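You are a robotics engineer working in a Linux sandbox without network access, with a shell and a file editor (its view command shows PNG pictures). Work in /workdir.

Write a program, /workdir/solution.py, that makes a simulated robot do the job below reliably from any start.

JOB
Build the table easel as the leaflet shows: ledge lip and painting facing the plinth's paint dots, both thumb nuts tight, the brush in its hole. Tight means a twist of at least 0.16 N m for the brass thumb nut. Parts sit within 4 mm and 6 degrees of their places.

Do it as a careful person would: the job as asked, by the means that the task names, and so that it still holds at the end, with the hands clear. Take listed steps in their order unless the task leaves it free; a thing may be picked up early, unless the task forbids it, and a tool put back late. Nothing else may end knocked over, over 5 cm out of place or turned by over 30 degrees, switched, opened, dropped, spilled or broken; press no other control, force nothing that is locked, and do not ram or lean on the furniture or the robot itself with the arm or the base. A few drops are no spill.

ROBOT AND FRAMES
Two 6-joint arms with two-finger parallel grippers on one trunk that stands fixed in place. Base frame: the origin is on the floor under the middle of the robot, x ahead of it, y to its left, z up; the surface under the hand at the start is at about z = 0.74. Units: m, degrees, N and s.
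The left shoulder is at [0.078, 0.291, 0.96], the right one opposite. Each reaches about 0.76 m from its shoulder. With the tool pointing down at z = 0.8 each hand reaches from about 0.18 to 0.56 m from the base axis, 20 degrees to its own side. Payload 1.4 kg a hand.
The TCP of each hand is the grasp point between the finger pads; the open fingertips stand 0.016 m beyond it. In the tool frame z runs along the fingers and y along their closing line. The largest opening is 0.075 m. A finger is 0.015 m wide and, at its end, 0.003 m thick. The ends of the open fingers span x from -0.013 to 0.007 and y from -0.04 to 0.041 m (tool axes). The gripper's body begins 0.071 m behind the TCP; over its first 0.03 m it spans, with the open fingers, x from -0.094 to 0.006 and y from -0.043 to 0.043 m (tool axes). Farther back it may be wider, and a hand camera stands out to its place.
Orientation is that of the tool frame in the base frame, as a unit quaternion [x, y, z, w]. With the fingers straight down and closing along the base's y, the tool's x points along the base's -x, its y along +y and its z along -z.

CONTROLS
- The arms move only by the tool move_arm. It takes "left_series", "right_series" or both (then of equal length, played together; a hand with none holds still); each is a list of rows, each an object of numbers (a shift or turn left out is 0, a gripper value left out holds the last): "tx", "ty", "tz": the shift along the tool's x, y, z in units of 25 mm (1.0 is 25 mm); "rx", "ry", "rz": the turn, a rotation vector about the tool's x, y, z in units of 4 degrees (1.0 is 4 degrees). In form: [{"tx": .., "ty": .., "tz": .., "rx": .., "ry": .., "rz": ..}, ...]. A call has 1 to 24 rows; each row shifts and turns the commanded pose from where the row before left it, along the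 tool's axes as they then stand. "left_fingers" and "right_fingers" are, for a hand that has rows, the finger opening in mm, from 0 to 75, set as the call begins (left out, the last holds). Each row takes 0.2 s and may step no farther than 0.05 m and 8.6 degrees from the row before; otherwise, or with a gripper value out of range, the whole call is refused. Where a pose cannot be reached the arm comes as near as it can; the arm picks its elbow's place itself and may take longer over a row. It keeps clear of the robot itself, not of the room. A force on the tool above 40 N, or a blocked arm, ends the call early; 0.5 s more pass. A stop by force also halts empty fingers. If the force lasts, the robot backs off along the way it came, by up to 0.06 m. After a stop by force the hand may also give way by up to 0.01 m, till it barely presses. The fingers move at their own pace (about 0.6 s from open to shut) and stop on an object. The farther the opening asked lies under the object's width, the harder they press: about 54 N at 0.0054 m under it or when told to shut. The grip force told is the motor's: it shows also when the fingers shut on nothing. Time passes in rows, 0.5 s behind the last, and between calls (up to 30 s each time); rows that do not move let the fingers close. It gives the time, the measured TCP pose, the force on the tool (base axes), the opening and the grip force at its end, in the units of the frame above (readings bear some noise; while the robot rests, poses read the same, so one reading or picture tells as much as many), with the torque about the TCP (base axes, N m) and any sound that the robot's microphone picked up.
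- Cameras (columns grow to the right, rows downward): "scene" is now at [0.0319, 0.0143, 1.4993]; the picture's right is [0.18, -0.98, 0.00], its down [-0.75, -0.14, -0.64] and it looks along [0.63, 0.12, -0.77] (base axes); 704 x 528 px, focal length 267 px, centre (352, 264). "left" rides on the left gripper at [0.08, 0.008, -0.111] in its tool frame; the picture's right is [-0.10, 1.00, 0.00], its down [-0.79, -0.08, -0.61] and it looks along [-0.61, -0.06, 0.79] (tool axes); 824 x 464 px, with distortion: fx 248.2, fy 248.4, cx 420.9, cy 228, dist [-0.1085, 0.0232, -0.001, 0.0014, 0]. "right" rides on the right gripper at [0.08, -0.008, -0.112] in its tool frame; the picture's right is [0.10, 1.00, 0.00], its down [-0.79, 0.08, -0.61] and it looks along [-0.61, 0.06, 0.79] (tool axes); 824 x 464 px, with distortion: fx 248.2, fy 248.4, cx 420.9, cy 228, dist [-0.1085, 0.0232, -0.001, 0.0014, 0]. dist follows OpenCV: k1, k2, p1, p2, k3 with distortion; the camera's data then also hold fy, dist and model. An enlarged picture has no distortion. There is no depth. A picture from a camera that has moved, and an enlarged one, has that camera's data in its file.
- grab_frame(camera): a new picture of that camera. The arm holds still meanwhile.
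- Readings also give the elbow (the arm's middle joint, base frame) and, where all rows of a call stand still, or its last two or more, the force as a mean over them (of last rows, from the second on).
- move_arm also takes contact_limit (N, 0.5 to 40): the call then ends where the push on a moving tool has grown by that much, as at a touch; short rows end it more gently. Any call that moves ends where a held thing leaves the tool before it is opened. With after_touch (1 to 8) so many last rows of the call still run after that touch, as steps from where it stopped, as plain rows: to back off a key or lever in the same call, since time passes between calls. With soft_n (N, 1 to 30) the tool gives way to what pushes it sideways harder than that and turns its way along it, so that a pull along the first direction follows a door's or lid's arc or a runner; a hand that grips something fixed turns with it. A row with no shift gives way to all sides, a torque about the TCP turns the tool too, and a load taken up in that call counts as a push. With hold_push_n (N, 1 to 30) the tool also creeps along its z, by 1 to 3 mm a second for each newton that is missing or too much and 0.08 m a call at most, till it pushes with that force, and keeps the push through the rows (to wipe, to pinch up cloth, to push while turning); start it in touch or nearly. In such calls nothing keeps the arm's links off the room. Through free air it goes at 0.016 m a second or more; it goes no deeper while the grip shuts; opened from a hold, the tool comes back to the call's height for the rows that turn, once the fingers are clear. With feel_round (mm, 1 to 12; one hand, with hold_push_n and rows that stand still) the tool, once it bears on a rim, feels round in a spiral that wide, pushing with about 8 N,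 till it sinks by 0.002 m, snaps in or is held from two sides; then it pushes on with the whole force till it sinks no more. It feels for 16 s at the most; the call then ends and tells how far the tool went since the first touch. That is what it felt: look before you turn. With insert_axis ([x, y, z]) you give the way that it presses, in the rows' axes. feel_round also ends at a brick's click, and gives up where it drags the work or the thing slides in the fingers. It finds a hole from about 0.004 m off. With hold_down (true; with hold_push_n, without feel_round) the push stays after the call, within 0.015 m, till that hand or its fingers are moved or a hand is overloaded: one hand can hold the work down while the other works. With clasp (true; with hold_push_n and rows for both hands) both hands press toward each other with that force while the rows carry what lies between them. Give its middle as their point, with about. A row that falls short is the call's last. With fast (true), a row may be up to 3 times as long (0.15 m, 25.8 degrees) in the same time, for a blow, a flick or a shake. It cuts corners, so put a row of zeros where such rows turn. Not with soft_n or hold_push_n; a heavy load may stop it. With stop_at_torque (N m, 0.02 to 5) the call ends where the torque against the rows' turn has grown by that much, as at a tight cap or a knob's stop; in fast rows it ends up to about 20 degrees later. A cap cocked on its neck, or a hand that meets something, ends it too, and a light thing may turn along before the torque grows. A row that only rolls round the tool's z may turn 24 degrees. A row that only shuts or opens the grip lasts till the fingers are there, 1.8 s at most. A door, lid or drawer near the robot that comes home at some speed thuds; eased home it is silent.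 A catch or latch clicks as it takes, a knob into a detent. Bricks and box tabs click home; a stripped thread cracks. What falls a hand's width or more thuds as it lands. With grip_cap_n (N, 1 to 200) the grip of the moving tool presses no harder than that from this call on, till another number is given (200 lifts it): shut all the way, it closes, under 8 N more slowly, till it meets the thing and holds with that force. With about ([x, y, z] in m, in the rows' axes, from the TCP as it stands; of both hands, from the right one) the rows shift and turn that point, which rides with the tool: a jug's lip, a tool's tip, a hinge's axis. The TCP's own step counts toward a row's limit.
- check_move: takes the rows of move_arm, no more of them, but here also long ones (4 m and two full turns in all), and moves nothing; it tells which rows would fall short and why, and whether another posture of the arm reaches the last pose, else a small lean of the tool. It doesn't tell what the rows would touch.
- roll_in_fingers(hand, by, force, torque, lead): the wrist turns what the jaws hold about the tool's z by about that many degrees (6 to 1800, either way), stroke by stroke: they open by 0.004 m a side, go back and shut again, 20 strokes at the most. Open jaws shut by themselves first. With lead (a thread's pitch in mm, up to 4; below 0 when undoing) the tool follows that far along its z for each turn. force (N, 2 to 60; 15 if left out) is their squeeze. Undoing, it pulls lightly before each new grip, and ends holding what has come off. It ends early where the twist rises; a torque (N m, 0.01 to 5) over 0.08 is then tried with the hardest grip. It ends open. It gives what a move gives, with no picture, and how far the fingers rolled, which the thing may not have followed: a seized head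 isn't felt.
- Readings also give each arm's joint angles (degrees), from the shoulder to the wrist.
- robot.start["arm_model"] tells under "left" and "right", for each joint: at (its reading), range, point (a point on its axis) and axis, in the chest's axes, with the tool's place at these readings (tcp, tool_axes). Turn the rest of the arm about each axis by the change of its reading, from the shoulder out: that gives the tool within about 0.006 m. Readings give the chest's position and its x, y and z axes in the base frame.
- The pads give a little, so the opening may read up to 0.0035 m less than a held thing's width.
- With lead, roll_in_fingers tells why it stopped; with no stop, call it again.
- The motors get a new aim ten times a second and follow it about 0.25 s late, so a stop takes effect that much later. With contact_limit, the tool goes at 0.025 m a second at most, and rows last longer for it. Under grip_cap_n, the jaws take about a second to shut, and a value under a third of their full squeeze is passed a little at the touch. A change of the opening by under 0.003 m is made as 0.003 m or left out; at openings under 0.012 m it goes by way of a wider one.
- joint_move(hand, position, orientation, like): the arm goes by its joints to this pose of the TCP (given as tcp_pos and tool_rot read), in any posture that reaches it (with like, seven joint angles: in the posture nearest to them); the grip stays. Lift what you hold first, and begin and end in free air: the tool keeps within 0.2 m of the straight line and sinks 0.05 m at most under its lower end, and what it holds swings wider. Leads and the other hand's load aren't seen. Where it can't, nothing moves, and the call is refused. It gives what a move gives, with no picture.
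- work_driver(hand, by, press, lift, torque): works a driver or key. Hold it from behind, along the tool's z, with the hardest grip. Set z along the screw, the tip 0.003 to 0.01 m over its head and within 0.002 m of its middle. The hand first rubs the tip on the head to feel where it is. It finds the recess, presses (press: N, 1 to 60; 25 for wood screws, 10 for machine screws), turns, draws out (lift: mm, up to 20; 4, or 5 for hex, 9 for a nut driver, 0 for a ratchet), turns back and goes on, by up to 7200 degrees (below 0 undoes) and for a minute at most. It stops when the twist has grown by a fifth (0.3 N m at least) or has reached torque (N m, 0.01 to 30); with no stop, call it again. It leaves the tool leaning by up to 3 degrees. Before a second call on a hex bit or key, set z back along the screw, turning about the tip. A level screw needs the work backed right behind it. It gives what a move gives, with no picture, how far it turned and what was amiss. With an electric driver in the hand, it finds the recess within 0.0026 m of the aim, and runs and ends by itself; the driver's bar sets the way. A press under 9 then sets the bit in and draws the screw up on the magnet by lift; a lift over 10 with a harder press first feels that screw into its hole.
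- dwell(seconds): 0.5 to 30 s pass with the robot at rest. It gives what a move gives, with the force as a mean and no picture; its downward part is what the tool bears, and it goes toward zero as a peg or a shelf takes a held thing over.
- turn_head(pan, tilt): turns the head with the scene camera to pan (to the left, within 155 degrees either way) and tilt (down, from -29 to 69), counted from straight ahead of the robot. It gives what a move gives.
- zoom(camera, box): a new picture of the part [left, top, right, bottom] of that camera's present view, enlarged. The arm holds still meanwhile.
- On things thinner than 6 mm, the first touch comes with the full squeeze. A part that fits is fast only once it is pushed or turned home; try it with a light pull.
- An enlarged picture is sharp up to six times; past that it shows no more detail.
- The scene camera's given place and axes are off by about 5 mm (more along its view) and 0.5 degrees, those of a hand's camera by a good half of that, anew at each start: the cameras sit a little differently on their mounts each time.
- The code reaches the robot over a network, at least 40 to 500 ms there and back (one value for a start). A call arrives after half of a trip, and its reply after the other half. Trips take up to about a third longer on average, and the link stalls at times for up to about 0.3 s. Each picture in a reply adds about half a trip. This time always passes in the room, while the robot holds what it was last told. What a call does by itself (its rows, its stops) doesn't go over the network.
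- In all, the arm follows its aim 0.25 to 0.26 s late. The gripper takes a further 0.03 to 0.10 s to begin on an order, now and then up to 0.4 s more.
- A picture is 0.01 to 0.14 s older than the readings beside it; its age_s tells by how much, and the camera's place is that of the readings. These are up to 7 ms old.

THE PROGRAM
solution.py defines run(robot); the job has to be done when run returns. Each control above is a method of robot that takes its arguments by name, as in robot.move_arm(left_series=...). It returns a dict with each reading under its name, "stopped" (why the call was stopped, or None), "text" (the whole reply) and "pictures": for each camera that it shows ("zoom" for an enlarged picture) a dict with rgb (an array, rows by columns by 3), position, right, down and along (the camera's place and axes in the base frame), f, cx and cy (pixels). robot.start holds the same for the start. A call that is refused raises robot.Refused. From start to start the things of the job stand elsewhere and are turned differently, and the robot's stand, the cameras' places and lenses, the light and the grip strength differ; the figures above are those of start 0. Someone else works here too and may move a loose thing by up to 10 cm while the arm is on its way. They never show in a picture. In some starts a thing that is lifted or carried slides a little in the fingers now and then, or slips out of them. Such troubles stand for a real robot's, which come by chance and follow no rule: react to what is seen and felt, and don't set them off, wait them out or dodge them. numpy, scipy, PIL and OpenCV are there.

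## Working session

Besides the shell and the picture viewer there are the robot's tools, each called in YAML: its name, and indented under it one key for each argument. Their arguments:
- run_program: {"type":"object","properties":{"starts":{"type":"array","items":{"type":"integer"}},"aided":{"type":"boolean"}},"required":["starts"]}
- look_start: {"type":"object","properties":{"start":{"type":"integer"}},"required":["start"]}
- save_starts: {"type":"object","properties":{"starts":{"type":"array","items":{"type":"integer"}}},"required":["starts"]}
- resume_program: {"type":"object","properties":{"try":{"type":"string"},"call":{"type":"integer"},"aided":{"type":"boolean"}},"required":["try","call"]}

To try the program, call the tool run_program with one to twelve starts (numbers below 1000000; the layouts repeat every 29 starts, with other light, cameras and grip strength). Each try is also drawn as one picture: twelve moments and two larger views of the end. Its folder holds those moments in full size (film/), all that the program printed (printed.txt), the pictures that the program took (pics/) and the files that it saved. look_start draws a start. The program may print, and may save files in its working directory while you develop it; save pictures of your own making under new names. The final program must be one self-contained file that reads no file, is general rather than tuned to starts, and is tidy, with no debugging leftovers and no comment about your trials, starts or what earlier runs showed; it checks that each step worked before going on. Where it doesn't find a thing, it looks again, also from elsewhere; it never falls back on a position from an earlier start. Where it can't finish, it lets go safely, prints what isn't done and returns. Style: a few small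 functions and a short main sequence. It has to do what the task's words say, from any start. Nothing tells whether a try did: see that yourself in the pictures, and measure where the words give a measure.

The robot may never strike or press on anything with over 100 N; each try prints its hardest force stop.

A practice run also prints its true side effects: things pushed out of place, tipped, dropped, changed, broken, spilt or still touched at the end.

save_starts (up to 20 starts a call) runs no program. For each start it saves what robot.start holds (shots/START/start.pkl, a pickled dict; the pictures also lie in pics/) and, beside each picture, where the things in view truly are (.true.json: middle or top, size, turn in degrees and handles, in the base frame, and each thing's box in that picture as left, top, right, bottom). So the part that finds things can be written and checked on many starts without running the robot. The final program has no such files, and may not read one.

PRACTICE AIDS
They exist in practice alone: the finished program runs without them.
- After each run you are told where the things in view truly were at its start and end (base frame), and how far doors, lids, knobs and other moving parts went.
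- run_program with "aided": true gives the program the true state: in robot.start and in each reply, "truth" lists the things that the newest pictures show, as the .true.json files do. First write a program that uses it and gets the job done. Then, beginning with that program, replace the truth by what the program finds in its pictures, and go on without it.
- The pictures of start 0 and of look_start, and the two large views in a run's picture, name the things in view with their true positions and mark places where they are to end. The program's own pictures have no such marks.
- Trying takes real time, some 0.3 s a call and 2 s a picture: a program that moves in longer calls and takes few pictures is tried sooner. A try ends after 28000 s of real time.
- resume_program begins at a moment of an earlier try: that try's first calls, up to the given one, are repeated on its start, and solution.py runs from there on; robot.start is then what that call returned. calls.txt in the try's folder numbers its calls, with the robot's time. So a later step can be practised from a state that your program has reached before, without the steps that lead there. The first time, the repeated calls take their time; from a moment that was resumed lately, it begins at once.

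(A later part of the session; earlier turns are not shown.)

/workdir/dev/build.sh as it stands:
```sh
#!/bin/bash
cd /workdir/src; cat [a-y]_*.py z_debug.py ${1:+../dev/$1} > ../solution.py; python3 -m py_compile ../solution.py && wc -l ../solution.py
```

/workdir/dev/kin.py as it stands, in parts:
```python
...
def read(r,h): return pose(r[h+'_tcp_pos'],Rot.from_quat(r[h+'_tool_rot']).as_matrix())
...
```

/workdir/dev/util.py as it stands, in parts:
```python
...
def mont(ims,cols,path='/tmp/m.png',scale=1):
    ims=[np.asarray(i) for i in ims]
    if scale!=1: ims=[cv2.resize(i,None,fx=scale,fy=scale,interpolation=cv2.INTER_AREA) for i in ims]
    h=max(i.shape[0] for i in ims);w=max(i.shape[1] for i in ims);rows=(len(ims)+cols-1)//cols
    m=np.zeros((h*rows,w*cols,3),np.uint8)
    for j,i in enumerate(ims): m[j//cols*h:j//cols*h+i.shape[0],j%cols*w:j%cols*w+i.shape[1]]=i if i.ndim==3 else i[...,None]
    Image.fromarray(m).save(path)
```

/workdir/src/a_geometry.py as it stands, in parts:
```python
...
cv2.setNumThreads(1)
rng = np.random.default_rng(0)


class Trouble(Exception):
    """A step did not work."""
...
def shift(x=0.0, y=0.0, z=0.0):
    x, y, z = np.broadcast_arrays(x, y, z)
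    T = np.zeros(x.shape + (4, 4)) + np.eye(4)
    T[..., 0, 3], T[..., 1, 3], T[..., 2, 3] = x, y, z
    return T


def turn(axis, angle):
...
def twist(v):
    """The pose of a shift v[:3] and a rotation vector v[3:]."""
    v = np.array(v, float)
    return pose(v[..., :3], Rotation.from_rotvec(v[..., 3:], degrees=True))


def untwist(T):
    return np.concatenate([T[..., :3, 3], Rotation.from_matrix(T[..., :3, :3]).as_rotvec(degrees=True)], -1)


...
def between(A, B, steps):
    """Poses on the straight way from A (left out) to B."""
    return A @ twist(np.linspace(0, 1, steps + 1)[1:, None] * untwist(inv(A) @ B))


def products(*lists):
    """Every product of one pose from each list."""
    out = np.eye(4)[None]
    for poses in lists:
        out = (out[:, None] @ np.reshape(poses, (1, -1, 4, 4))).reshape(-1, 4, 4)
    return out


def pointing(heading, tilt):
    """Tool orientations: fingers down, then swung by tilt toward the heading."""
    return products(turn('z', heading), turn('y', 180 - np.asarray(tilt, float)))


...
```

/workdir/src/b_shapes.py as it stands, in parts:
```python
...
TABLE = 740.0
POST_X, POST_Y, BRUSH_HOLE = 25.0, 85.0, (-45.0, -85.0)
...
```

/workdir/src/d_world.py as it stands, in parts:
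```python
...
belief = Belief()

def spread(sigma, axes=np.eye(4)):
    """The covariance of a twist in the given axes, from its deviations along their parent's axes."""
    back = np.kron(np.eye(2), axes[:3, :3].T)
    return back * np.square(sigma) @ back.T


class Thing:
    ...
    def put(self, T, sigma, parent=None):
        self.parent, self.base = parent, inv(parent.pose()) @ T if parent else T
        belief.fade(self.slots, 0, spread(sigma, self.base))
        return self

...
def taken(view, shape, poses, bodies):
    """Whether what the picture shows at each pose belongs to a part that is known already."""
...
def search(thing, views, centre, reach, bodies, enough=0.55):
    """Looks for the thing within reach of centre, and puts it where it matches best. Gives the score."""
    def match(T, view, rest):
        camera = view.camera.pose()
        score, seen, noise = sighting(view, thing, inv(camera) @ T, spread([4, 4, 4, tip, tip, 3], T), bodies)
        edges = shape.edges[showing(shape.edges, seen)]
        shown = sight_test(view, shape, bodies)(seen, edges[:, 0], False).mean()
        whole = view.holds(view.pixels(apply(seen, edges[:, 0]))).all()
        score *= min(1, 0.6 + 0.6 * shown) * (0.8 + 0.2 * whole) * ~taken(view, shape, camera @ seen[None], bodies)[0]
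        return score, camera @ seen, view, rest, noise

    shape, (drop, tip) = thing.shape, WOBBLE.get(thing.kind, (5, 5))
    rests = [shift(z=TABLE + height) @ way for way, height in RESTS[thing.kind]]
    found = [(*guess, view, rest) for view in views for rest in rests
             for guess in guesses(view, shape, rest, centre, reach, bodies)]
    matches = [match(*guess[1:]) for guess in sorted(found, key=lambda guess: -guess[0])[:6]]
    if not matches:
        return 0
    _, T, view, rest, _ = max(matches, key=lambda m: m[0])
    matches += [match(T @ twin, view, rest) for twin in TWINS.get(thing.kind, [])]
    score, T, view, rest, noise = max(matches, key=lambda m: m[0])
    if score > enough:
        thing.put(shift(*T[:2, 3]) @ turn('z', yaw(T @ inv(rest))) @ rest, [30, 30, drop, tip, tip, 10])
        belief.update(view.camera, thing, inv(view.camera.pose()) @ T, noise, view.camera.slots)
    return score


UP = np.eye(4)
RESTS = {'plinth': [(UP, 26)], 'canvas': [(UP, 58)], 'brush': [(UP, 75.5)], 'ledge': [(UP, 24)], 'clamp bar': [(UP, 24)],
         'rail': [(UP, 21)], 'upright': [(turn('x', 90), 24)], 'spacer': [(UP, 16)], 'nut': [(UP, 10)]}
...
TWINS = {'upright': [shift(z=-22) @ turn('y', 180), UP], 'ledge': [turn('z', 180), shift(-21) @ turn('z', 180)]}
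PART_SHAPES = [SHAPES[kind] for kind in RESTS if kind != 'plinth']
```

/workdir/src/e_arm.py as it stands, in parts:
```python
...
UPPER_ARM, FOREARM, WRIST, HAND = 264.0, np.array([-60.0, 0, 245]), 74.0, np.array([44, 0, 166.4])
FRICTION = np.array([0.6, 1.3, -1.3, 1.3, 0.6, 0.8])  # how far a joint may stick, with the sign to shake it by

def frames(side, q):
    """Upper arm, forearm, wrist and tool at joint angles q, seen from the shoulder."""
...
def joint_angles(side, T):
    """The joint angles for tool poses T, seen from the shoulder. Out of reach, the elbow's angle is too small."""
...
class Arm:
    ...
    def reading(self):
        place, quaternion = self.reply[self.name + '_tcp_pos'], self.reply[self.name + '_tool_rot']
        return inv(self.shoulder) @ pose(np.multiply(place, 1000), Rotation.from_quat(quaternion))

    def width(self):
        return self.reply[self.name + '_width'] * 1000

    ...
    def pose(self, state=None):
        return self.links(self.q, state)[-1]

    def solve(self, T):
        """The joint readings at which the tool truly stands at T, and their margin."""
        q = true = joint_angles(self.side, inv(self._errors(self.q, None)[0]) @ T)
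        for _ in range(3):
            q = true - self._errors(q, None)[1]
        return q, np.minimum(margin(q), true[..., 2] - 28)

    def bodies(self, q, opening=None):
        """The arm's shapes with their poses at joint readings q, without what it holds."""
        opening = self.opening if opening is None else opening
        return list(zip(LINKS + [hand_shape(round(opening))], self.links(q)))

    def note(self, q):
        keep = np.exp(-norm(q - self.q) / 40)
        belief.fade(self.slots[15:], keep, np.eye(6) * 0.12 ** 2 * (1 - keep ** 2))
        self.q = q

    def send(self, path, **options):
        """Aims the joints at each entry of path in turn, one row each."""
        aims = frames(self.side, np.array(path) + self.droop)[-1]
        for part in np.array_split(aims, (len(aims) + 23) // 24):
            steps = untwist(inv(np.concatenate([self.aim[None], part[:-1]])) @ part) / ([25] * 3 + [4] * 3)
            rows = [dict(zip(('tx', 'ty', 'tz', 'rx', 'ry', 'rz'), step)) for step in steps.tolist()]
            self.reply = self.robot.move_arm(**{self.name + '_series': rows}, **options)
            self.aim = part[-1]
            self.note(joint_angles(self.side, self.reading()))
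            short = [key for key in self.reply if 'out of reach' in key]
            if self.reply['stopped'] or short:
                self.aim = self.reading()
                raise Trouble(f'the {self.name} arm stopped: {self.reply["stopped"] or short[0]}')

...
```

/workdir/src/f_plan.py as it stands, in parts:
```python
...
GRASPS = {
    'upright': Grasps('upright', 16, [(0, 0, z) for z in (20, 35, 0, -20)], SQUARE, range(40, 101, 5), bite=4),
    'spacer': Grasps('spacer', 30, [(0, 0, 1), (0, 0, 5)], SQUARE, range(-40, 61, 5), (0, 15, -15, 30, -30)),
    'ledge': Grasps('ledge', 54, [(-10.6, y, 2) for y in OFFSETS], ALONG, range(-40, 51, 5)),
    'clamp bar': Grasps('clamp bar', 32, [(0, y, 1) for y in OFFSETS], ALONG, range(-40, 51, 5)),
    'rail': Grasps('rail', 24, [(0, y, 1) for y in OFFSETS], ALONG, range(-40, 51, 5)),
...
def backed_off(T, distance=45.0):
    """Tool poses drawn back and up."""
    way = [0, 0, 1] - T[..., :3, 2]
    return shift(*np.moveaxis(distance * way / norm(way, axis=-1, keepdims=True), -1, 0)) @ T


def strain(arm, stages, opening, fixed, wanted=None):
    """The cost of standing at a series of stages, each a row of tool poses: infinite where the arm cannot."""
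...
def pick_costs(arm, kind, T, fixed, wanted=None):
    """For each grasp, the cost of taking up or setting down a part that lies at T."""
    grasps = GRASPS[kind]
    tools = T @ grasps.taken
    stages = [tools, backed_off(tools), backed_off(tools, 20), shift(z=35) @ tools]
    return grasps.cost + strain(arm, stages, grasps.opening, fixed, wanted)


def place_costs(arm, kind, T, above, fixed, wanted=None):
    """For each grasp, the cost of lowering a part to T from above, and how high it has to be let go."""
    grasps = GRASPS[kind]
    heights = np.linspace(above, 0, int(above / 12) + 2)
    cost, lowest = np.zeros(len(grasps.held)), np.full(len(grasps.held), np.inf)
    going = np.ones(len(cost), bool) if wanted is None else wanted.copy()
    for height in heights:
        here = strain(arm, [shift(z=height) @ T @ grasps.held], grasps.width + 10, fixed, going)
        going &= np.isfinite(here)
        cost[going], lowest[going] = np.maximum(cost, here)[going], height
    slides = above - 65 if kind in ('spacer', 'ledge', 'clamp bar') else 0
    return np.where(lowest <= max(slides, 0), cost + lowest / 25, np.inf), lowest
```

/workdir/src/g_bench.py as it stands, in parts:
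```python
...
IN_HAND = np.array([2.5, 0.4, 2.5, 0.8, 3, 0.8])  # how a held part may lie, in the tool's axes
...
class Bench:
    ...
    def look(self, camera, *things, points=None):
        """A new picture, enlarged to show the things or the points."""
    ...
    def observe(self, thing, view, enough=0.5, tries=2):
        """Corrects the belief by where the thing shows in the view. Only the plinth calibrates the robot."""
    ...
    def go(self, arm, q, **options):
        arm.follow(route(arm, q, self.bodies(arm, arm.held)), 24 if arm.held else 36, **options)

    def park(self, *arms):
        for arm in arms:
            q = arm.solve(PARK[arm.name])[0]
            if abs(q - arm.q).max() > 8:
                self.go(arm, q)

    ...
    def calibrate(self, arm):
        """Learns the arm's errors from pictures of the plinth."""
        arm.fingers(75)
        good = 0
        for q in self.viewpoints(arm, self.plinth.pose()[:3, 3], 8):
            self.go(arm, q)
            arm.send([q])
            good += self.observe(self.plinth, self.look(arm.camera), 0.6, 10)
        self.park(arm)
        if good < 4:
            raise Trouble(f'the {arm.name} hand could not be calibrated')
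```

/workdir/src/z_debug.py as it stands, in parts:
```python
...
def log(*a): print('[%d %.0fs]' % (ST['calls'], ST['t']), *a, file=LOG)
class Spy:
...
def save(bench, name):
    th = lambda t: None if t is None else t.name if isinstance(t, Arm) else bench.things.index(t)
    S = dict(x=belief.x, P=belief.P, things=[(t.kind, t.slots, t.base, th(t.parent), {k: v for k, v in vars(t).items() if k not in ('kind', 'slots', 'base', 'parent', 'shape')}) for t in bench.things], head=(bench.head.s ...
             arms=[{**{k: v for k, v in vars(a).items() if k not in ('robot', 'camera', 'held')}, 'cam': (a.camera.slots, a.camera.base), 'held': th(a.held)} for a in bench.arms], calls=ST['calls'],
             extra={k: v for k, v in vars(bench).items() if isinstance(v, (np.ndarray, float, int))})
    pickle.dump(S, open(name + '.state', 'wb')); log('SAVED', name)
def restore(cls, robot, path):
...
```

```bash
cd /workdir/src; python3 - <<'E'
s=open('e_arm.py').read()
s=s.replace("FRICTION = np.array([0.6, 1.3, -1.3, 1.3, 0.6, 0.8])  # how far a joint may stick, with the sign to shake it by",
"LAG = np.array([0.35, 0.65, 0.6, 0.6, 0.3, 0.35])  # how far friction holds a moving joint behind its aim")
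a=s.index("    def send(self");
s=s[:a]+'''    def call(self, control, **options):
        self.reply = getattr(self.robot, control)(**options)
        self.note(np.array(self.reply[self.name + '_joint angles'])[[0, 1, 3, 4, 5, 6]])
        short = [key for key in self.reply if 'out of reach' in key]
        if self.reply['stopped'] or short:
            self.aim = self.reading()
            raise Trouble(f'the {self.name} arm stopped: {self.reply["stopped"] or short[0]}')

    def send(self, path, **options):
        """Aims the joints at each entry of path in turn."""
        aims = [self.aim]
        for aim in frames(self.side, np.array(path) + self.droop)[-1]:
            move = untwist(inv(aims[-1]) @ aim)
            aims.extend(between(aims[-1], aim, int(max(norm(move[:3]) / 48, norm(move[3:]) / 8.3)) + 1))
        for part in np.array_split(aims[1:], (len(aims) + 22) // 24):
            steps = untwist(inv(np.concatenate([self.aim[None], part[:-1]])) @ part) / ([25] * 3 + [4] * 3)
            rows = [dict(zip(('tx', 'ty', 'tz', 'rx', 'ry', 'rz'), step)) for step in steps.tolist()]
            self.aim = part[-1]
            self.call('move_arm', **{self.name + '_series': rows}, **options)

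    def trace(self, path, **options):
        """Goes through the joint angles, aiming ahead by what friction holds back, and comes to rest."""
        aims = path + LAG * np.tanh(np.diff(np.vstack([self.q, path]), axis=0) / 0.08)
        self.send(np.vstack([aims, aims[-1]]), **options)

    def follow(self, corners, step=36, **options):
        """Goes by straight lines in the joints, at most step mm a row, easing in and out."""
        corners = np.vstack([self.q, corners])
        fine = np.vstack([np.linspace(a, b, 200 // len(corners) + 2) for a, b in zip(corners, corners[1:])])
        tools = frames(self.side, fine)[-1]
        moves = untwist(inv(tools[:-1]) @ tools[1:])
        way = np.r_[0, np.cumsum(np.maximum(norm(moves[:, :3], axis=1) / step, norm(moves[:, 3:], axis=1) / 7))]
        pace = np.r_[0.5, np.ones(int(way[-1])), 0.5]
        marks = np.cumsum(pace) / pace.sum() * way[-1]
        self.trace(np.transpose([np.interp(marks, way, joint) for joint in fine.T]), **options)

    def joints(self, poses):
        q, room = self.solve(poses)
        if room.min() < -2:
            raise Trouble(f'out of reach of the {self.name} arm')
        return q

    def line(self, T, step=15, **options):
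        """Goes straight to T."""
        self.follow(self.joints(between(self.pose(), T, 8)), step, **options)

    def settle(self, T, within=0.8, tip=UP):
        """Comes down on T afresh till friction leaves the tip, a pose in the tool, close to its place."""
        q = self.joints(T)
        lead = np.copysign(LAG, self.solve(shift(z=-10) @ T)[0] - q)
        for _ in range(6):
            if norm(((self.pose() - T) @ tip)[:3, 3] * [1, 1, 0.4]) < within:
                break
            self.send(q + np.outer([-3, -3, 1, 1], lead))
            self.droop = np.clip(self.droop + 0.4 * (q - self.q), -1.2, 1.2)

    def fingers(self, opening, **options):
        self.call('move_arm', **{self.name + '_series': [{}], self.name + '_fingers': float(opening)}, **options)
        self.opening = max(opening, self.width())


'''
open('e_arm.py','w').write(s)

s=open('a_geometry.py').read()
s=s.replace("rng = np.random.default_rng(0)\n","rng = np.random.default_rng(0)\nUP = np.eye(4)\n")
open('a_geometry.py','w').write(s)
s=open('d_world.py').read()
s=s.replace("UP = np.eye(4)\n","").replace("def spread(sigma, axes=np.eye(4))","def spread(sigma, axes=UP)")
s=s.replace("""[30, 30, drop, tip, tip, 10])""","""[30, 30, drop, tip, tip, 10 * (thing.kind not in ROUND)])""")
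s=s.replace("PART_SHAPES =","ROUND = ('nut', 'brush')\nPART_SHAPES =")
open('d_world.py','w').write(s)
s=open('g_bench.py').read()
s=s.replace("            arm.send([q])\n","")
open('g_bench.py','w').write(s)

s=open('f_plan.py').read()
a=s.index("def place_costs")
s=s[:a]+'''def place_costs(arm, kind, seat, held, fixed):
    """For each tool pose in the part, the best way to lower it to its seat: cost, turn and height of letting go."""
    fitting = FITTINGS[kind]
    tools, back = np.unique(products(fitting.turns, held).round(3) + 0, axis=0, return_inverse=True)
    cost, lowest, going = np.zeros(len(tools)), np.full(len(tools), np.inf), np.ones(len(tools), bool)
    for height in np.linspace(fitting.depth + 15, 0, int(fitting.depth / 12) + 3):
        here = strain(arm, [shift(z=height) @ seat @ tools], GRASPS[kind].width + 10, fixed, going)
        going &= np.isfinite(here)
        cost[going], lowest[going] = np.maximum(cost, here)[going], height
    cost = np.where(lowest <= fitting.slide, cost + lowest / 25, np.inf)
    back = back.reshape(len(fitting.turns), -1)
    best = cost[back].argmin(0)
    chosen = back[best, np.arange(len(held))]
    return cost[chosen], fitting.turns[best], lowest[chosen]


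class Fitting:
    """How a part goes in: the height of its seat, how far it is lowered, how far it may slide, its symmetry."""

    def __init__(self, height, depth, slide, symmetry):
        self.height, self.depth, self.slide = height, depth, slide
        self.turns = turn('z', np.arange(symmetry) * 360 / symmetry)


FITTINGS = {'upright': Fitting(80, 23, 0, 4), 'spacer': Fitting(12, 183, 110, 4), 'ledge': Fitting(32, 159, 100, 1),
            'canvas': Fitting(84, 10, 0, 1), 'clamp bar': Fitting(136, 55, 0, 2), 'rail': Fitting(166, 22, 0, 2),
            'nut': Fitting(178.5, 12, 0, 24), 'brush': Fitting(44.5, 23, 0, 24)}


'''
open('f_plan.py','w').write(s)
E
cat > h_skills.py <<'E'
# ---------------------------------------------------------------- handling

WORK_X = 365.0  # the plinth is drawn this near, to bring the whole easel within reach


class Builder(Bench):
    def see(self, thing, *cameras):
        return sum([self.observe(thing, self.look(camera, thing)) for camera in cameras])

    def draw_plinth(self):
        """Hooks the open fingertips behind the plinth and draws it near."""
        def hook(x):
            edge = shift(x, self.plinth.pose()[1, 3], TABLE + 26) @ shift(70)
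            return edge @ pointing(0, tilts) @ shift(-7, 0, 16 / np.cos(np.radians(tilts)) - 16)

        tilts = np.arange(5.0, 55, 5)
        start, end = hook(self.plinth.pose()[0, 3] + 12), hook(WORK_X)
        fixed = self.bodies(self.plinth, *self.arms)
        costs = np.array([strain(arm, [shift(z=45) @ start, start, end], 75, fixed) + tilts / 15 for arm in self.arms])
        side, best = np.unravel_index(costs.argmin(), costs.shape)
        if np.isinf(costs.min()):
            raise Trouble('the plinth is out of reach')
        arm = self.arms[side]
        arm.fingers(75)
        self.go(arm, arm.joints(shift(z=45) @ start[best]))
        self.see(self.plinth, arm.camera)
        arm.line(hook(self.plinth.pose()[0, 3] + 12)[best], 8)
        before = arm.pose()
        arm.line(shift(-12) @ end[best], 8)
        drawn = arm.pose()[0, 3] - before[0, 3] + 12
        arm.line(shift(15) @ arm.pose())
        arm.line(shift(z=45) @ arm.pose())
        self.plinth.put(shift(drawn) @ self.plinth.pose(), [8, 8, 0, 0, 0, 5])
        self.see(self.plinth, arm.camera)
        self.park(arm)
        self.see(self.plinth, self.head)

    def seat(self, thing, y=0.0):
        return self.plinth.pose() @ shift(POST_X, y, FITTINGS[thing.kind].height)

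    def choose(self, thing, seats):
        """The best arm, grasp and seat for the thing, with their cost."""
        plans, grasps, fixed = [(np.inf,)], GRASPS[thing.kind], self.bodies(thing, *self.arms)
        for arm in self.arms:
            picks = pick_costs(arm, thing.kind, thing.pose(), fixed)
            usable = np.flatnonzero(np.isfinite(picks))
            for seat in seats if len(usable) else []:
                costs = picks[usable] + place_costs(arm, thing.kind, seat, grasps.held[usable], fixed)[0]
                plans.append((costs.min(), arm, usable[costs.argmin()], seat))
        return min(plans, key=lambda plan: plan[0])

    def pick(self, arm, thing, grasp):
        grasps = GRASPS[thing.kind]
        self.park(*[other for other in self.arms if other is not arm])
        arm.fingers(grasps.opening)
        self.go(arm, arm.joints(backed_off(thing.pose() @ grasps.taken[grasp])))
        for distance in (20, 0):
            if not self.see(thing, arm.camera):
                raise Trouble(f'the {thing.kind} is not where it was')
            tool = backed_off(thing.pose() @ grasps.taken[grasp], distance)
            arm.line(tool, 8)
        arm.fingers(0)
        if not -4 < arm.width() - grasps.width < 4:
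            raise Trouble(f'the {thing.kind} was not gripped')
        lying = inv(arm.pose()) @ thing.pose() @ grasps.taken[grasp]
        arm.held = thing.put(arm.pose() @ shift(lying[0, 3], 0, lying[2, 3]) @ inv(grasps.held[grasp]), IN_HAND, arm)
        arm.line(shift(z=35) @ arm.pose(), 6)
        self.see(thing, arm.camera)

    def hover(self, arm, T, *targets):
        """Brings the held part to rest at T, a pose on the plinth, by the pictures of both cameras."""
        thing = arm.held
        for camera in (arm.camera, self.head):
            view = self.look(camera, thing, *targets)
            for seen in (thing, *targets):
                self.observe(seen, view)
        arm.settle(self.plinth.pose() @ T @ inv(thing.base @ twist(belief.x[thing.slots])))
E
cat > ../dev/e3.py <<'E'
def run(robot):
    robot=Spy(robot)
    try:
        b=restore(Builder,robot,'/workdir/runs/009_start15/cal.state')
        b.draw_plinth();save(b,'drawn')
        u=b.parts[5];t=time.process_time()
        cost,arm,g,seat=b.choose(u,[b.seat(u,85)]);log(cost,arm.name,g,untwist(GRASPS['upright'].held[g]),time.process_time()-t)
        b.pick(arm,u,g);log(arm.width());save(b,'picked')
    except Exception: log(traceback.format_exc());print('EXC')
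E
cd ..; dev/build.sh e3.py
```

```text
1177 ../solution.py
```

resume_program:
  try: "009_start15"
  call: 61

```text
start 15: the program ran to its end; ended at 139 s after 19 calls; force stops 0; side effects: easel upright is still touched; picture: runs/013_start15/film.png
truly, at the start (base frame, m): easel upright middle [0.375, -0.258, 0.764], turned -80.0 degrees; square spacer middle [0.336, -0.154, 0.76], turned -88.0 degrees; easel upright middle [0.435, -0.258, 0.764], turned -80.0 degrees; square spacer middle [0.491, -0.312, 0.76], turned -105.0 degrees; easel ledge middle [0.355, 0.344, 0.766], turned -93.0 degrees; painted canvas middle [0.582, 0.331, 0.798], turned -93.0 degrees; grooved clamp bar middle [0.436, 0.369, 0.764], turned -103.0 degrees; top rail middle [0.506, 0.335, 0.761], turned -93.0 degrees; chubby brush middle [0.575, -0.315, 0.815], turned -90.0 degrees; brass thumb nut middle [0.48, -0.109, 0.747], turned 41.0 degrees; brass thumb nut middle [0.661, -0.29, 0.747], turned 60.0 degrees; easel plinth middle [0.475, 0.045, 0.753], turned -90.0 degrees; upright board middle [0.455, -0.255, 0.755], turned -90.0 degrees; ledge board middle [0.451, 0.338, 0.751], turned -93.0 degrees
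truly, at the end (base frame, m): easel upright middle [0.374, -0.257, 0.798], turned 127.0 degrees; square spacer middle [0.336, -0.154, 0.76], turned -88.0 degrees; easel upright middle [0.435, -0.258, 0.764], turned -100.0 degrees; square spacer middle [0.491, -0.312, 0.76], turned -105.0 degrees; easel ledge middle [0.355, 0.344, 0.766], turned -93.0 degrees; painted canvas middle [0.582, 0.331, 0.798], turned -93.0 degrees; grooved clamp bar middle [0.436, 0.369, 0.764], turned -103.0 degrees; top rail middle [0.506, 0.335, 0.761], turned -93.0 degrees; chubby brush middle [0.575, -0.315, 0.815], turned -90.0 degrees; brass thumb nut middle [0.48, -0.109, 0.747], turned 41.0 degrees; brass thumb nut middle [0.661, -0.29, 0.747], turned 60.0 degrees; upright board middle [0.455, -0.255, 0.755], turned -90.0 degrees; easel plinth middle [0.443, 0.043, 0.753], turned -86.0 degrees; ledge board middle [0.451, 0.338, 0.751], turned -93.0 degrees
```

```bash
cd /workdir; cat runs/013_start15/log.txt | cut -c1-250 | head -42
```

```text
[64 107s]   obs plinth left v1 OK 0.98 [ 0.2 -0.2  0.6  0.1  0.2 -0. ] sd [0.2 0.4 0.3 0.2 0.2 0.2] -> [470.1  46.7 766. ]
[69 118s]   obs plinth left v2 FAIL 0.44 [-6.4 -5.5  1.2  0.2  0.1  3.3] sd [0.7 4.3 1.  1.7 1.4 1.3] -> [378.   46.7 766. ]
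[71 123s]   obs plinth scene v3 FAIL 0.13 [10.8 -4.2 -0.3 -0.   0.   4.1] sd [1.  0.3 1.9 0.5 0.6 0.3] -> [378.   46.7 766. ]
[71 123s] SAVED drawn
[71 123s] 1.4349958601213746 right 37 [  0.    3.8  21.4  83.7  83.7 -58.6] 0.12476295199999998
[74 130s]   obs upright right v4 OK 0.75 [-1.2  1.9  5.2 -1.8  1.  -1. ] sd [0.1 1.7 1.5 1.6 0.1 0.5] -> [ 371.2 -255.1  765.2]
[76 132s]   obs upright right v5 OK 1.00 [-0.1  0.9  2.6 -1.2 -0.3 -0.3] sd [42.8 36.7 99.   1.2  0.1 99. ] -> [ 371.  -254.8  765.9]
[80 138s]   obs upright right v6 OK 0.99 [-0.  -0.1  1.5 -2.5 -0.  -0. ] sd [43.4 44.1 99.   1.4  0.2 99. ] -> [ 370.  -254.4  801.6]
[80 138s] 15.2
[80 138s] SAVED picked
```

```bash
cd /workdir/dev; export OMP_NUM_THREADS=1 OPENBLAS_NUM_THREADS=1; cat > m.py <<'E'
# usage: m.py run cols scale items...   item: N (overlay), fN (film frame), pNAME
from util import *
run=glob.glob('/workdir/runs/'+sys.argv[1]+'*')[0] if '_' not in sys.argv[1] else '/workdir/runs/'+sys.argv[1];ims=[]
for a in sys.argv[4:]:
    f=sorted(glob.glob(run+'/film/*'))[int(a[1:])] if a[0]=='f' else glob.glob(run+'/pics/'+a[1:]+'*.png')[0] if a[0]=='p' else run+'/v%03d.jpg'%int(a) if a.isdigit() else run+'/'+a
    ims.append(Image.open(f).convert('RGB'))
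mont(ims,int(sys.argv[2]),scale=float(sys.argv[3]))
E
python3 m.py 013 3 .65 f1 f2 f3 f4 1 2 4 5 6
```

```text
(no output)
```

View /tmp/m.png

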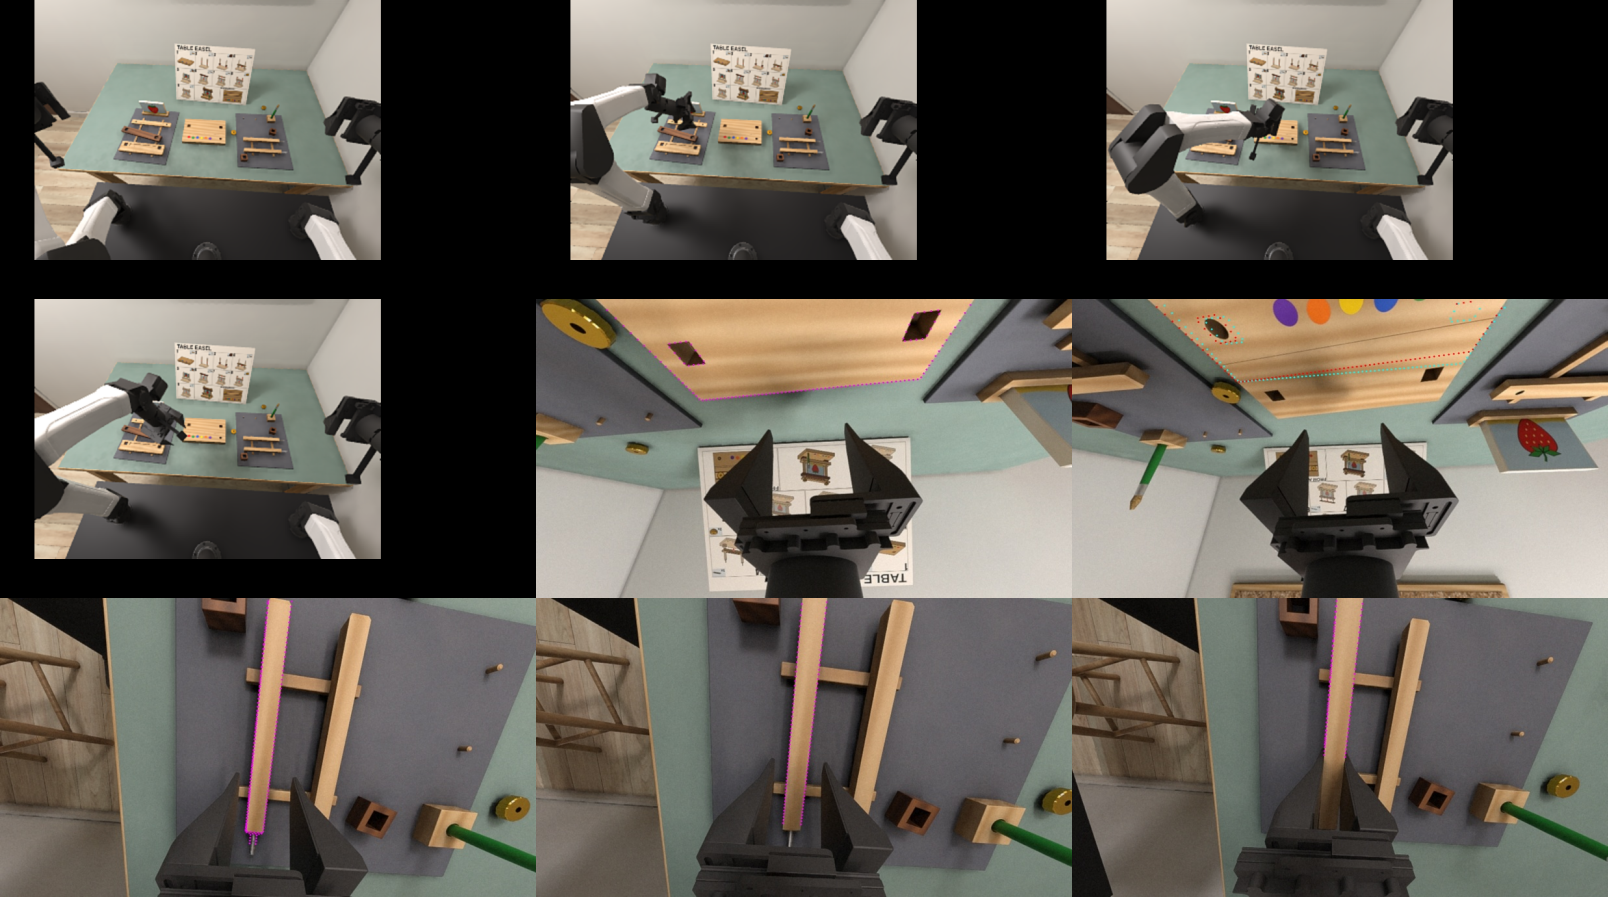

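```bash
cd /workdir; cat > dev/e2.py <<'E'
def run(robot):
    robot=Spy(robot);np.set_printoptions(precision=2)
    try:
        b=restore(Builder,robot,'/workdir/runs/009_start15/cal.state');a=b.arms[0];D=[];a.fingers(75)
        def rec(): 
            a.call('move_arm',left_series=[{}]*3);r=a.reply;D.append(np.r_[a.q,joint_angles(a.side,a.aim),r['left_ft_force'],r['left_moment']]);log(a.pose()[:3,3],(a.shoulder@a.aim)[:3,3],D[-1][6:12]-a.q,D[-1][12:])
        P=b.plinth.pose()
        T=shift(P[0,3]-20,P[1,3]+20,766+25)@pointing(-20,35)[0]
        b.go(a,a.solve(shift(z=30)@T)[0]);a.line(T);rec()
        for d in ([0,0,-20],[0,0,-35],[0,0,-50],[0,10,-50],[0,-10,-50],[10,0,-50],[-10,0,-50],[0,0,-20]):
            a.follow([a.solve(shift(*d)@T)[0]],5);rec()
        for ax in 'xyz':
          for s in (-6,6):
            a.follow([a.solve(shift(0,0,-40)@T@turn(ax,s))[0]],5);rec()
        a.line(shift(z=30)@T)
        np.save('D.npy',D)
    except Exception: log(traceback.format_exc());print('EXC')
E
dev/build.sh e2.py
```

```text
1185 ../solution.py
```

resume_program:
  try: "009_start15"
  call: 61

```text
start 15: the program ran to its end; ended at 173 s after 33 calls; force stops 0; side effects: none; picture: runs/014_start15/film.png
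truly, at the start (base frame, m): easel upright middle [0.375, -0.258, 0.764], turned -80.0 degrees; square spacer middle [0.336, -0.154, 0.76], turned -88.0 degrees; easel upright middle [0.435, -0.258, 0.764], turned -80.0 degrees; square spacer middle [0.491, -0.312, 0.76], turned -105.0 degrees; easel ledge middle [0.355, 0.344, 0.766], turned -93.0 degrees; painted canvas middle [0.582, 0.331, 0.798], turned -93.0 degrees; grooved clamp bar middle [0.436, 0.369, 0.764], turned -103.0 degrees; top rail middle [0.506, 0.335, 0.761], turned -93.0 degrees; chubby brush middle [0.575, -0.315, 0.815], turned -90.0 degrees; brass thumb nut middle [0.48, -0.109, 0.747], turned 41.0 degrees; brass thumb nut middle [0.661, -0.29, 0.747], turned 60.0 degrees; easel plinth middle [0.475, 0.045, 0.753], turned -90.0 degrees; upright board middle [0.455, -0.255, 0.755], turned -90.0 degrees; ledge board middle [0.451, 0.338, 0.751], turned -93.0 degrees
truly, at the end (base frame, m): easel upright middle [0.375, -0.258, 0.764], turned -80.0 degrees; square spacer middle [0.336, -0.154, 0.76], turned -88.0 degrees; easel upright middle [0.435, -0.258, 0.764], turned -80.0 degrees; square spacer middle [0.491, -0.312, 0.76], turned -105.0 degrees; easel ledge middle [0.355, 0.344, 0.766], turned -93.0 degrees; painted canvas middle [0.582, 0.331, 0.798], turned -93.0 degrees; grooved clamp bar middle [0.436, 0.369, 0.764], turned -103.0 degrees; top rail middle [0.506, 0.335, 0.761], turned -93.0 degrees; chubby brush middle [0.575, -0.315, 0.815], turned -90.0 degrees; brass thumb nut middle [0.48, -0.109, 0.747], turned 41.0 degrees; brass thumb nut middle [0.661, -0.29, 0.747], turned 60.0 degrees; easel plinth middle [0.475, 0.045, 0.753], turned -90.0 degrees; ledge board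 middle [0.451, 0.338, 0.751], turned -93.0 degrees; easel leaflet middle [0.788, 0.018, 0.873], turned -93.0 degrees; upright board middle [0.455, -0.255, 0.755], turned -90.0 degrees
```

```bash
cd /workdir; cat runs/014_start15/log.txt | cut -c1-250 | head -42; cd dev; cat > t3.py <<'E'
from off import *
D=np.load('../runs/014_start15/D.npy');X=[];Y=[]
for r in D:
    q=r[:6];T=frames(-1,q+np.eye(7,6,-1)*1e-3)[-1]
    Jp=(T[1:,:3,3]-T[0,:3,3])/1e-3*57.3/1000;Jr=Rotation.from_matrix(T[1:,:3,:3]@T[0,:3,:3].T).as_rotvec(degrees=True)/1e-3
    X.append(r[6:12]-q);Y.append(-(Jp@r[12:15]+Jr@r[15:18]))
X=np.array(X);Y=np.array(Y)
for j in range(6):
    c=np.polyfit(X[:,j],Y[:,j],1);print(j+1,'k Nm/rad',c[0]*57.3,'off',c[1],'res',np.std(Y[:,j]-np.polyval(c,X[:,j])),'range',np.ptp(X[:,j]))
E
python3 t3.py
```

```text
[65 109s] [449.13  67.65 791.39] [451.56  62.52 789.06] [-0.12  0.85  0.43 -0.72 -0.04 -0.14] [-0.6  -0.7   1.1   0.06  0.01  0.01]
[67 113s] [452.32  64.84 782.05] [451.58  60.54 770.09] [-0.05  2.15  0.62 -1.42 -0.13  0.  ] [-2.    0.9   7.1   0.1   0.1   0.01]
[69 116s] [461.25  61.51 780.02] [451.83  60.63 755.33] [-0.1   3.54  0.54 -0.18 -0.92  0.02] [-5.9   4.1  12.    0.1   0.06  0.05]
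[71 121s] [469.65  56.34 778.9 ] [452.28  59.71 741.01] [-0.18  4.94  0.63  0.59 -1.32  0.23] [-8.    4.6  16.7   0.32  0.02  0.11]
[73 125s] [474.18  57.28 778.97] [448.95  73.94 738.32] [-1.15  4.1   1.37  3.56 -1.5   0.13] [-7.1  -0.3  12.7   0.52 -0.13  0.27]
[75 130s] [475.67  49.17 779.08] [451.67  47.56 742.22] [ 0.71  4.5   0.09  2.85 -1.46  0.75] [-5.3   4.8  12.7  -0.07  0.08 -0.09]
[77 135s] [480.75  50.68 779.74] [461.06  62.77 740.  ] [-0.99  4.53  0.76  2.47 -1.57 -0.04] [-7.    2.2  14.1   0.27 -0.08  0.14]
[79 140s] [478.63  48.1  779.43] [438.2   60.89 739.93] [ 0.19  2.57  2.26  6.39 -1.77  1.33] [ 2.1  -0.6   8.4   0.3  -0.06 -0.04]
[81 144s] [464.35  57.26 782.86] [456.34  58.54 781.19] [-0.28 -0.14  0.08  3.87 -0.45  0.3 ] [ 0.9   0.   -0.4   0.05 -0.09 -0.02]
[83 148s] [465.67  51.38 781.9 ] [451.01  58.2  751.25] [0.19 3.81 0.72 1.45 0.95 0.05] [-5.1   3.7  11.8  -0.34  0.16 -0.22]
[85 153s] [472.52  53.39 782.52] [451.3   63.71 749.79] [-0.83  3.31  1.7   1.99 -1.61 -0.05] [-5.5   0.9  14.    0.52 -0.15  0.24]
[87 157s] [473.54  53.74 779.45] [448.81  59.98 750.4 ] [ 0.12  2.36  1.49  3.67 -0.92  0.99] [-0.6  -0.2   6.6   0.19 -0.02 -0.05]
[89 162s] [480.96  52.18 780.43] [454.17  60.34 752.12] [-0.17  2.6   0.68  5.44 -1.36  0.95] [-1.    0.6   5.4   0.17 -0.13  0.01]
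[91 166s] [482.29  52.23 782.52] [452.38  59.99 754.91] [ 0.08  1.68  1.65  5.43 -1.23  1.53] [ 1.4  -1.6   5.3   0.28 -0.09 -0.02]
[93 171s] [477.89  50.25 780.94] [448.01  60.52 749.52] [ 0.54  2.52  0.87  6.21 -0.18 -1.48] [ 0.5   0.3   5.3  -0.21  0.03  0.05]
1 k Nm/rad 51.425293669078755 off -0.05833400593833262 res 0.2855177336790624 range 1.8592379118319293
2 k Nm/rad 66.11192958461447 off 0.193663831242702 res 0.6249220652403009 range 5.082152760815951
3 k Nm/rad 65.32702459395132 off 0.40828153207227114 res 0.3558831891061493 range 2.1791026602436148
4 k Nm/rad 8.030493844772113 off 0.05621851691778304 res 0.2873784790475126 range 7.815376991851875
5 k Nm/rad 7.358497456593916 off -0.0238658376402719 res 0.10480562686896137 range 2.7133477322880424
6 k Nm/rad 6.4553769528557385 off 0.03888508687303279 res 0.039284085642416394 range 3.0112614454731466
```

```bash
cd /workdir/src; python3 - <<'E'
s=open('e_arm.py').read()
s=s.replace("LAG = np","STIFFNESS = np.array([80, 80, 80, 10, 10, 10]) * 1000 * np.radians(1) ** 2\nLAG = np")
s=s.replace('''    def trace(self, path, **options):
        """Goes through the joint angles, aiming ahead by what friction holds back, and comes to rest."""
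        aims = path + LAG * np.tanh(np.diff(np.vstack([self.q, path]), axis=0) / 0.08)
        self.send(np.vstack([aims, aims[-1]]), **options)
''','''    def trace(self, path, force=(0, 0, 0), tip=UP, **options):
        """Goes through the joint angles, aiming ahead by the friction and by the force that the tip is to exert."""
        tips = (frames(self.side, path[:, None] + np.eye(7, 6, -1) * 0.01)[-1] @ tip)[..., :3, 3]
        give = ((tips[:, 1:] - tips[:, :1]) / 0.01 * np.reshape(force, (-1, 1, 3))).sum(-1) / STIFFNESS
        aims = path + give + LAG * np.tanh(np.diff(np.vstack([self.q, path]), axis=0) / 0.08)
        self.send(np.vstack([aims, aims[-1]]), **options)
''')
open('e_arm.py','w').write(s)
s=open('h_skills.py').read()
s=s.replace('''        arm.line(shift(-12) @ end[best], 8)
''','''        path = arm.joints(between(before, end[best], 20))
        arm.trace(path, np.outer(np.minimum(np.arange(20) / 4, 1), [-8, 0, -5]))
        log(arm.pose()[:3,3],end[best][:3,3],tilts[best],arm.reply[arm.name+'_ft_force'])
''')
open('h_skills.py','w').write(s)
E
cd ..; dev/build.sh e3.py
```

```text
1182 ../solution.py
```

resume_program:
  try: "009_start15"
  call: 61

```text
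start 15: the program ran to its end; ended at 139 s after 19 calls; force stops 0; side effects: easel upright is still touched; picture: runs/015_start15/film.png
truly, at the start (base frame, m): easel upright middle [0.375, -0.258, 0.764], turned -80.0 degrees; square spacer middle [0.336, -0.154, 0.76], turned -88.0 degrees; easel upright middle [0.435, -0.258, 0.764], turned -80.0 degrees; square spacer middle [0.491, -0.312, 0.76], turned -105.0 degrees; easel ledge middle [0.355, 0.344, 0.766], turned -93.0 degrees; painted canvas middle [0.582, 0.331, 0.798], turned -93.0 degrees; grooved clamp bar middle [0.436, 0.369, 0.764], turned -103.0 degrees; top rail middle [0.506, 0.335, 0.761], turned -93.0 degrees; chubby brush middle [0.575, -0.315, 0.815], turned -90.0 degrees; brass thumb nut middle [0.48, -0.109, 0.747], turned 41.0 degrees; brass thumb nut middle [0.661, -0.29, 0.747], turned 60.0 degrees; easel plinth middle [0.475, 0.045, 0.753], turned -90.0 degrees; upright board middle [0.455, -0.255, 0.755], turned -90.0 degrees; ledge board middle [0.451, 0.338, 0.751], turned -93.0 degrees
truly, at the end (base frame, m): easel upright middle [0.375, -0.257, 0.798], turned 174.0 degrees; square spacer middle [0.336, -0.154, 0.76], turned -88.0 degrees; easel upright middle [0.435, -0.258, 0.764], turned -101.0 degrees; square spacer middle [0.491, -0.312, 0.76], turned -105.0 degrees; easel ledge middle [0.355, 0.344, 0.766], turned -93.0 degrees; painted canvas middle [0.582, 0.331, 0.798], turned -93.0 degrees; grooved clamp bar middle [0.436, 0.369, 0.764], turned -103.0 degrees; top rail middle [0.506, 0.335, 0.761], turned -93.0 degrees; chubby brush middle [0.575, -0.315, 0.815], turned -90.0 degrees; brass thumb nut middle [0.48, -0.109, 0.747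], turned 41.0 degrees; brass thumb nut middle [0.661, -0.29, 0.747], turned 60.0 degrees; upright board middle [0.455, -0.255, 0.755], turned -90.0 degrees; easel plinth middle [0.372, 0.045, 0.753], turned -90.0 degrees; ledge board middle [0.451, 0.338, 0.751], turned -93.0 degrees
```

```bash
cd /workdir; cat runs/015_start15/log.txt | cut -c1-250 | head -42
```

```text
[64 107s]   obs plinth left v1 OK 0.98 [ 0.2 -0.2  0.6  0.1  0.2 -0. ] sd [0.2 0.4 0.3 0.2 0.2 0.2] -> [470.1  46.7 766. ]
[66 115s] [438.1  47.5 766.9] [442.   46.8 767.5] 25.0 [8.7, -0.8, 6.9]
[69 118s]   obs plinth left v2 OK 0.98 [ 7.   0.7  1.  -0.   0.1  0.6] sd [0.2 0.4 0.3 0.2 0.2 0.2] -> [367.4  47.5 766. ]
[71 124s]   obs plinth scene v3 OK 0.95 [ 3.1  0.6 -0.4  0.   0.  -0.2] sd [0.9 0.2 1.8 0.2 0.2 0.1] -> [367.9  47.6 766. ]
[71 124s] SAVED drawn
[71 124s] 1.4363229039554553 right 37 [  0.    3.8  21.4  83.7  83.7 -58.6] 0.0991792720000001
[74 130s]   obs upright right v4 OK 0.74 [-1.3  3.6  5.2 -1.7  1.1 -1. ] sd [0.1 1.7 1.5 1.7 0.1 0.5] -> [ 371.4 -254.5  765.2]
[76 132s]   obs upright right v5 OK 1.00 [-0.2  1.   2.4 -1.2  0.1 -0.3] sd [ 0.1  1.3 99.   1.3  0.1  0.5] -> [ 371.2 -254.3  765.7]
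[80 138s]   obs upright right v6 OK 1.00 [-0.  -0.1  1.5 -2.6 -0.1 -0. ] sd [43.4 44.2 99.   1.4  0.2 99. ] -> [ 370.8 -254.1  801.4]
[80 138s] 15.2
[80 138s] SAVED picked
```

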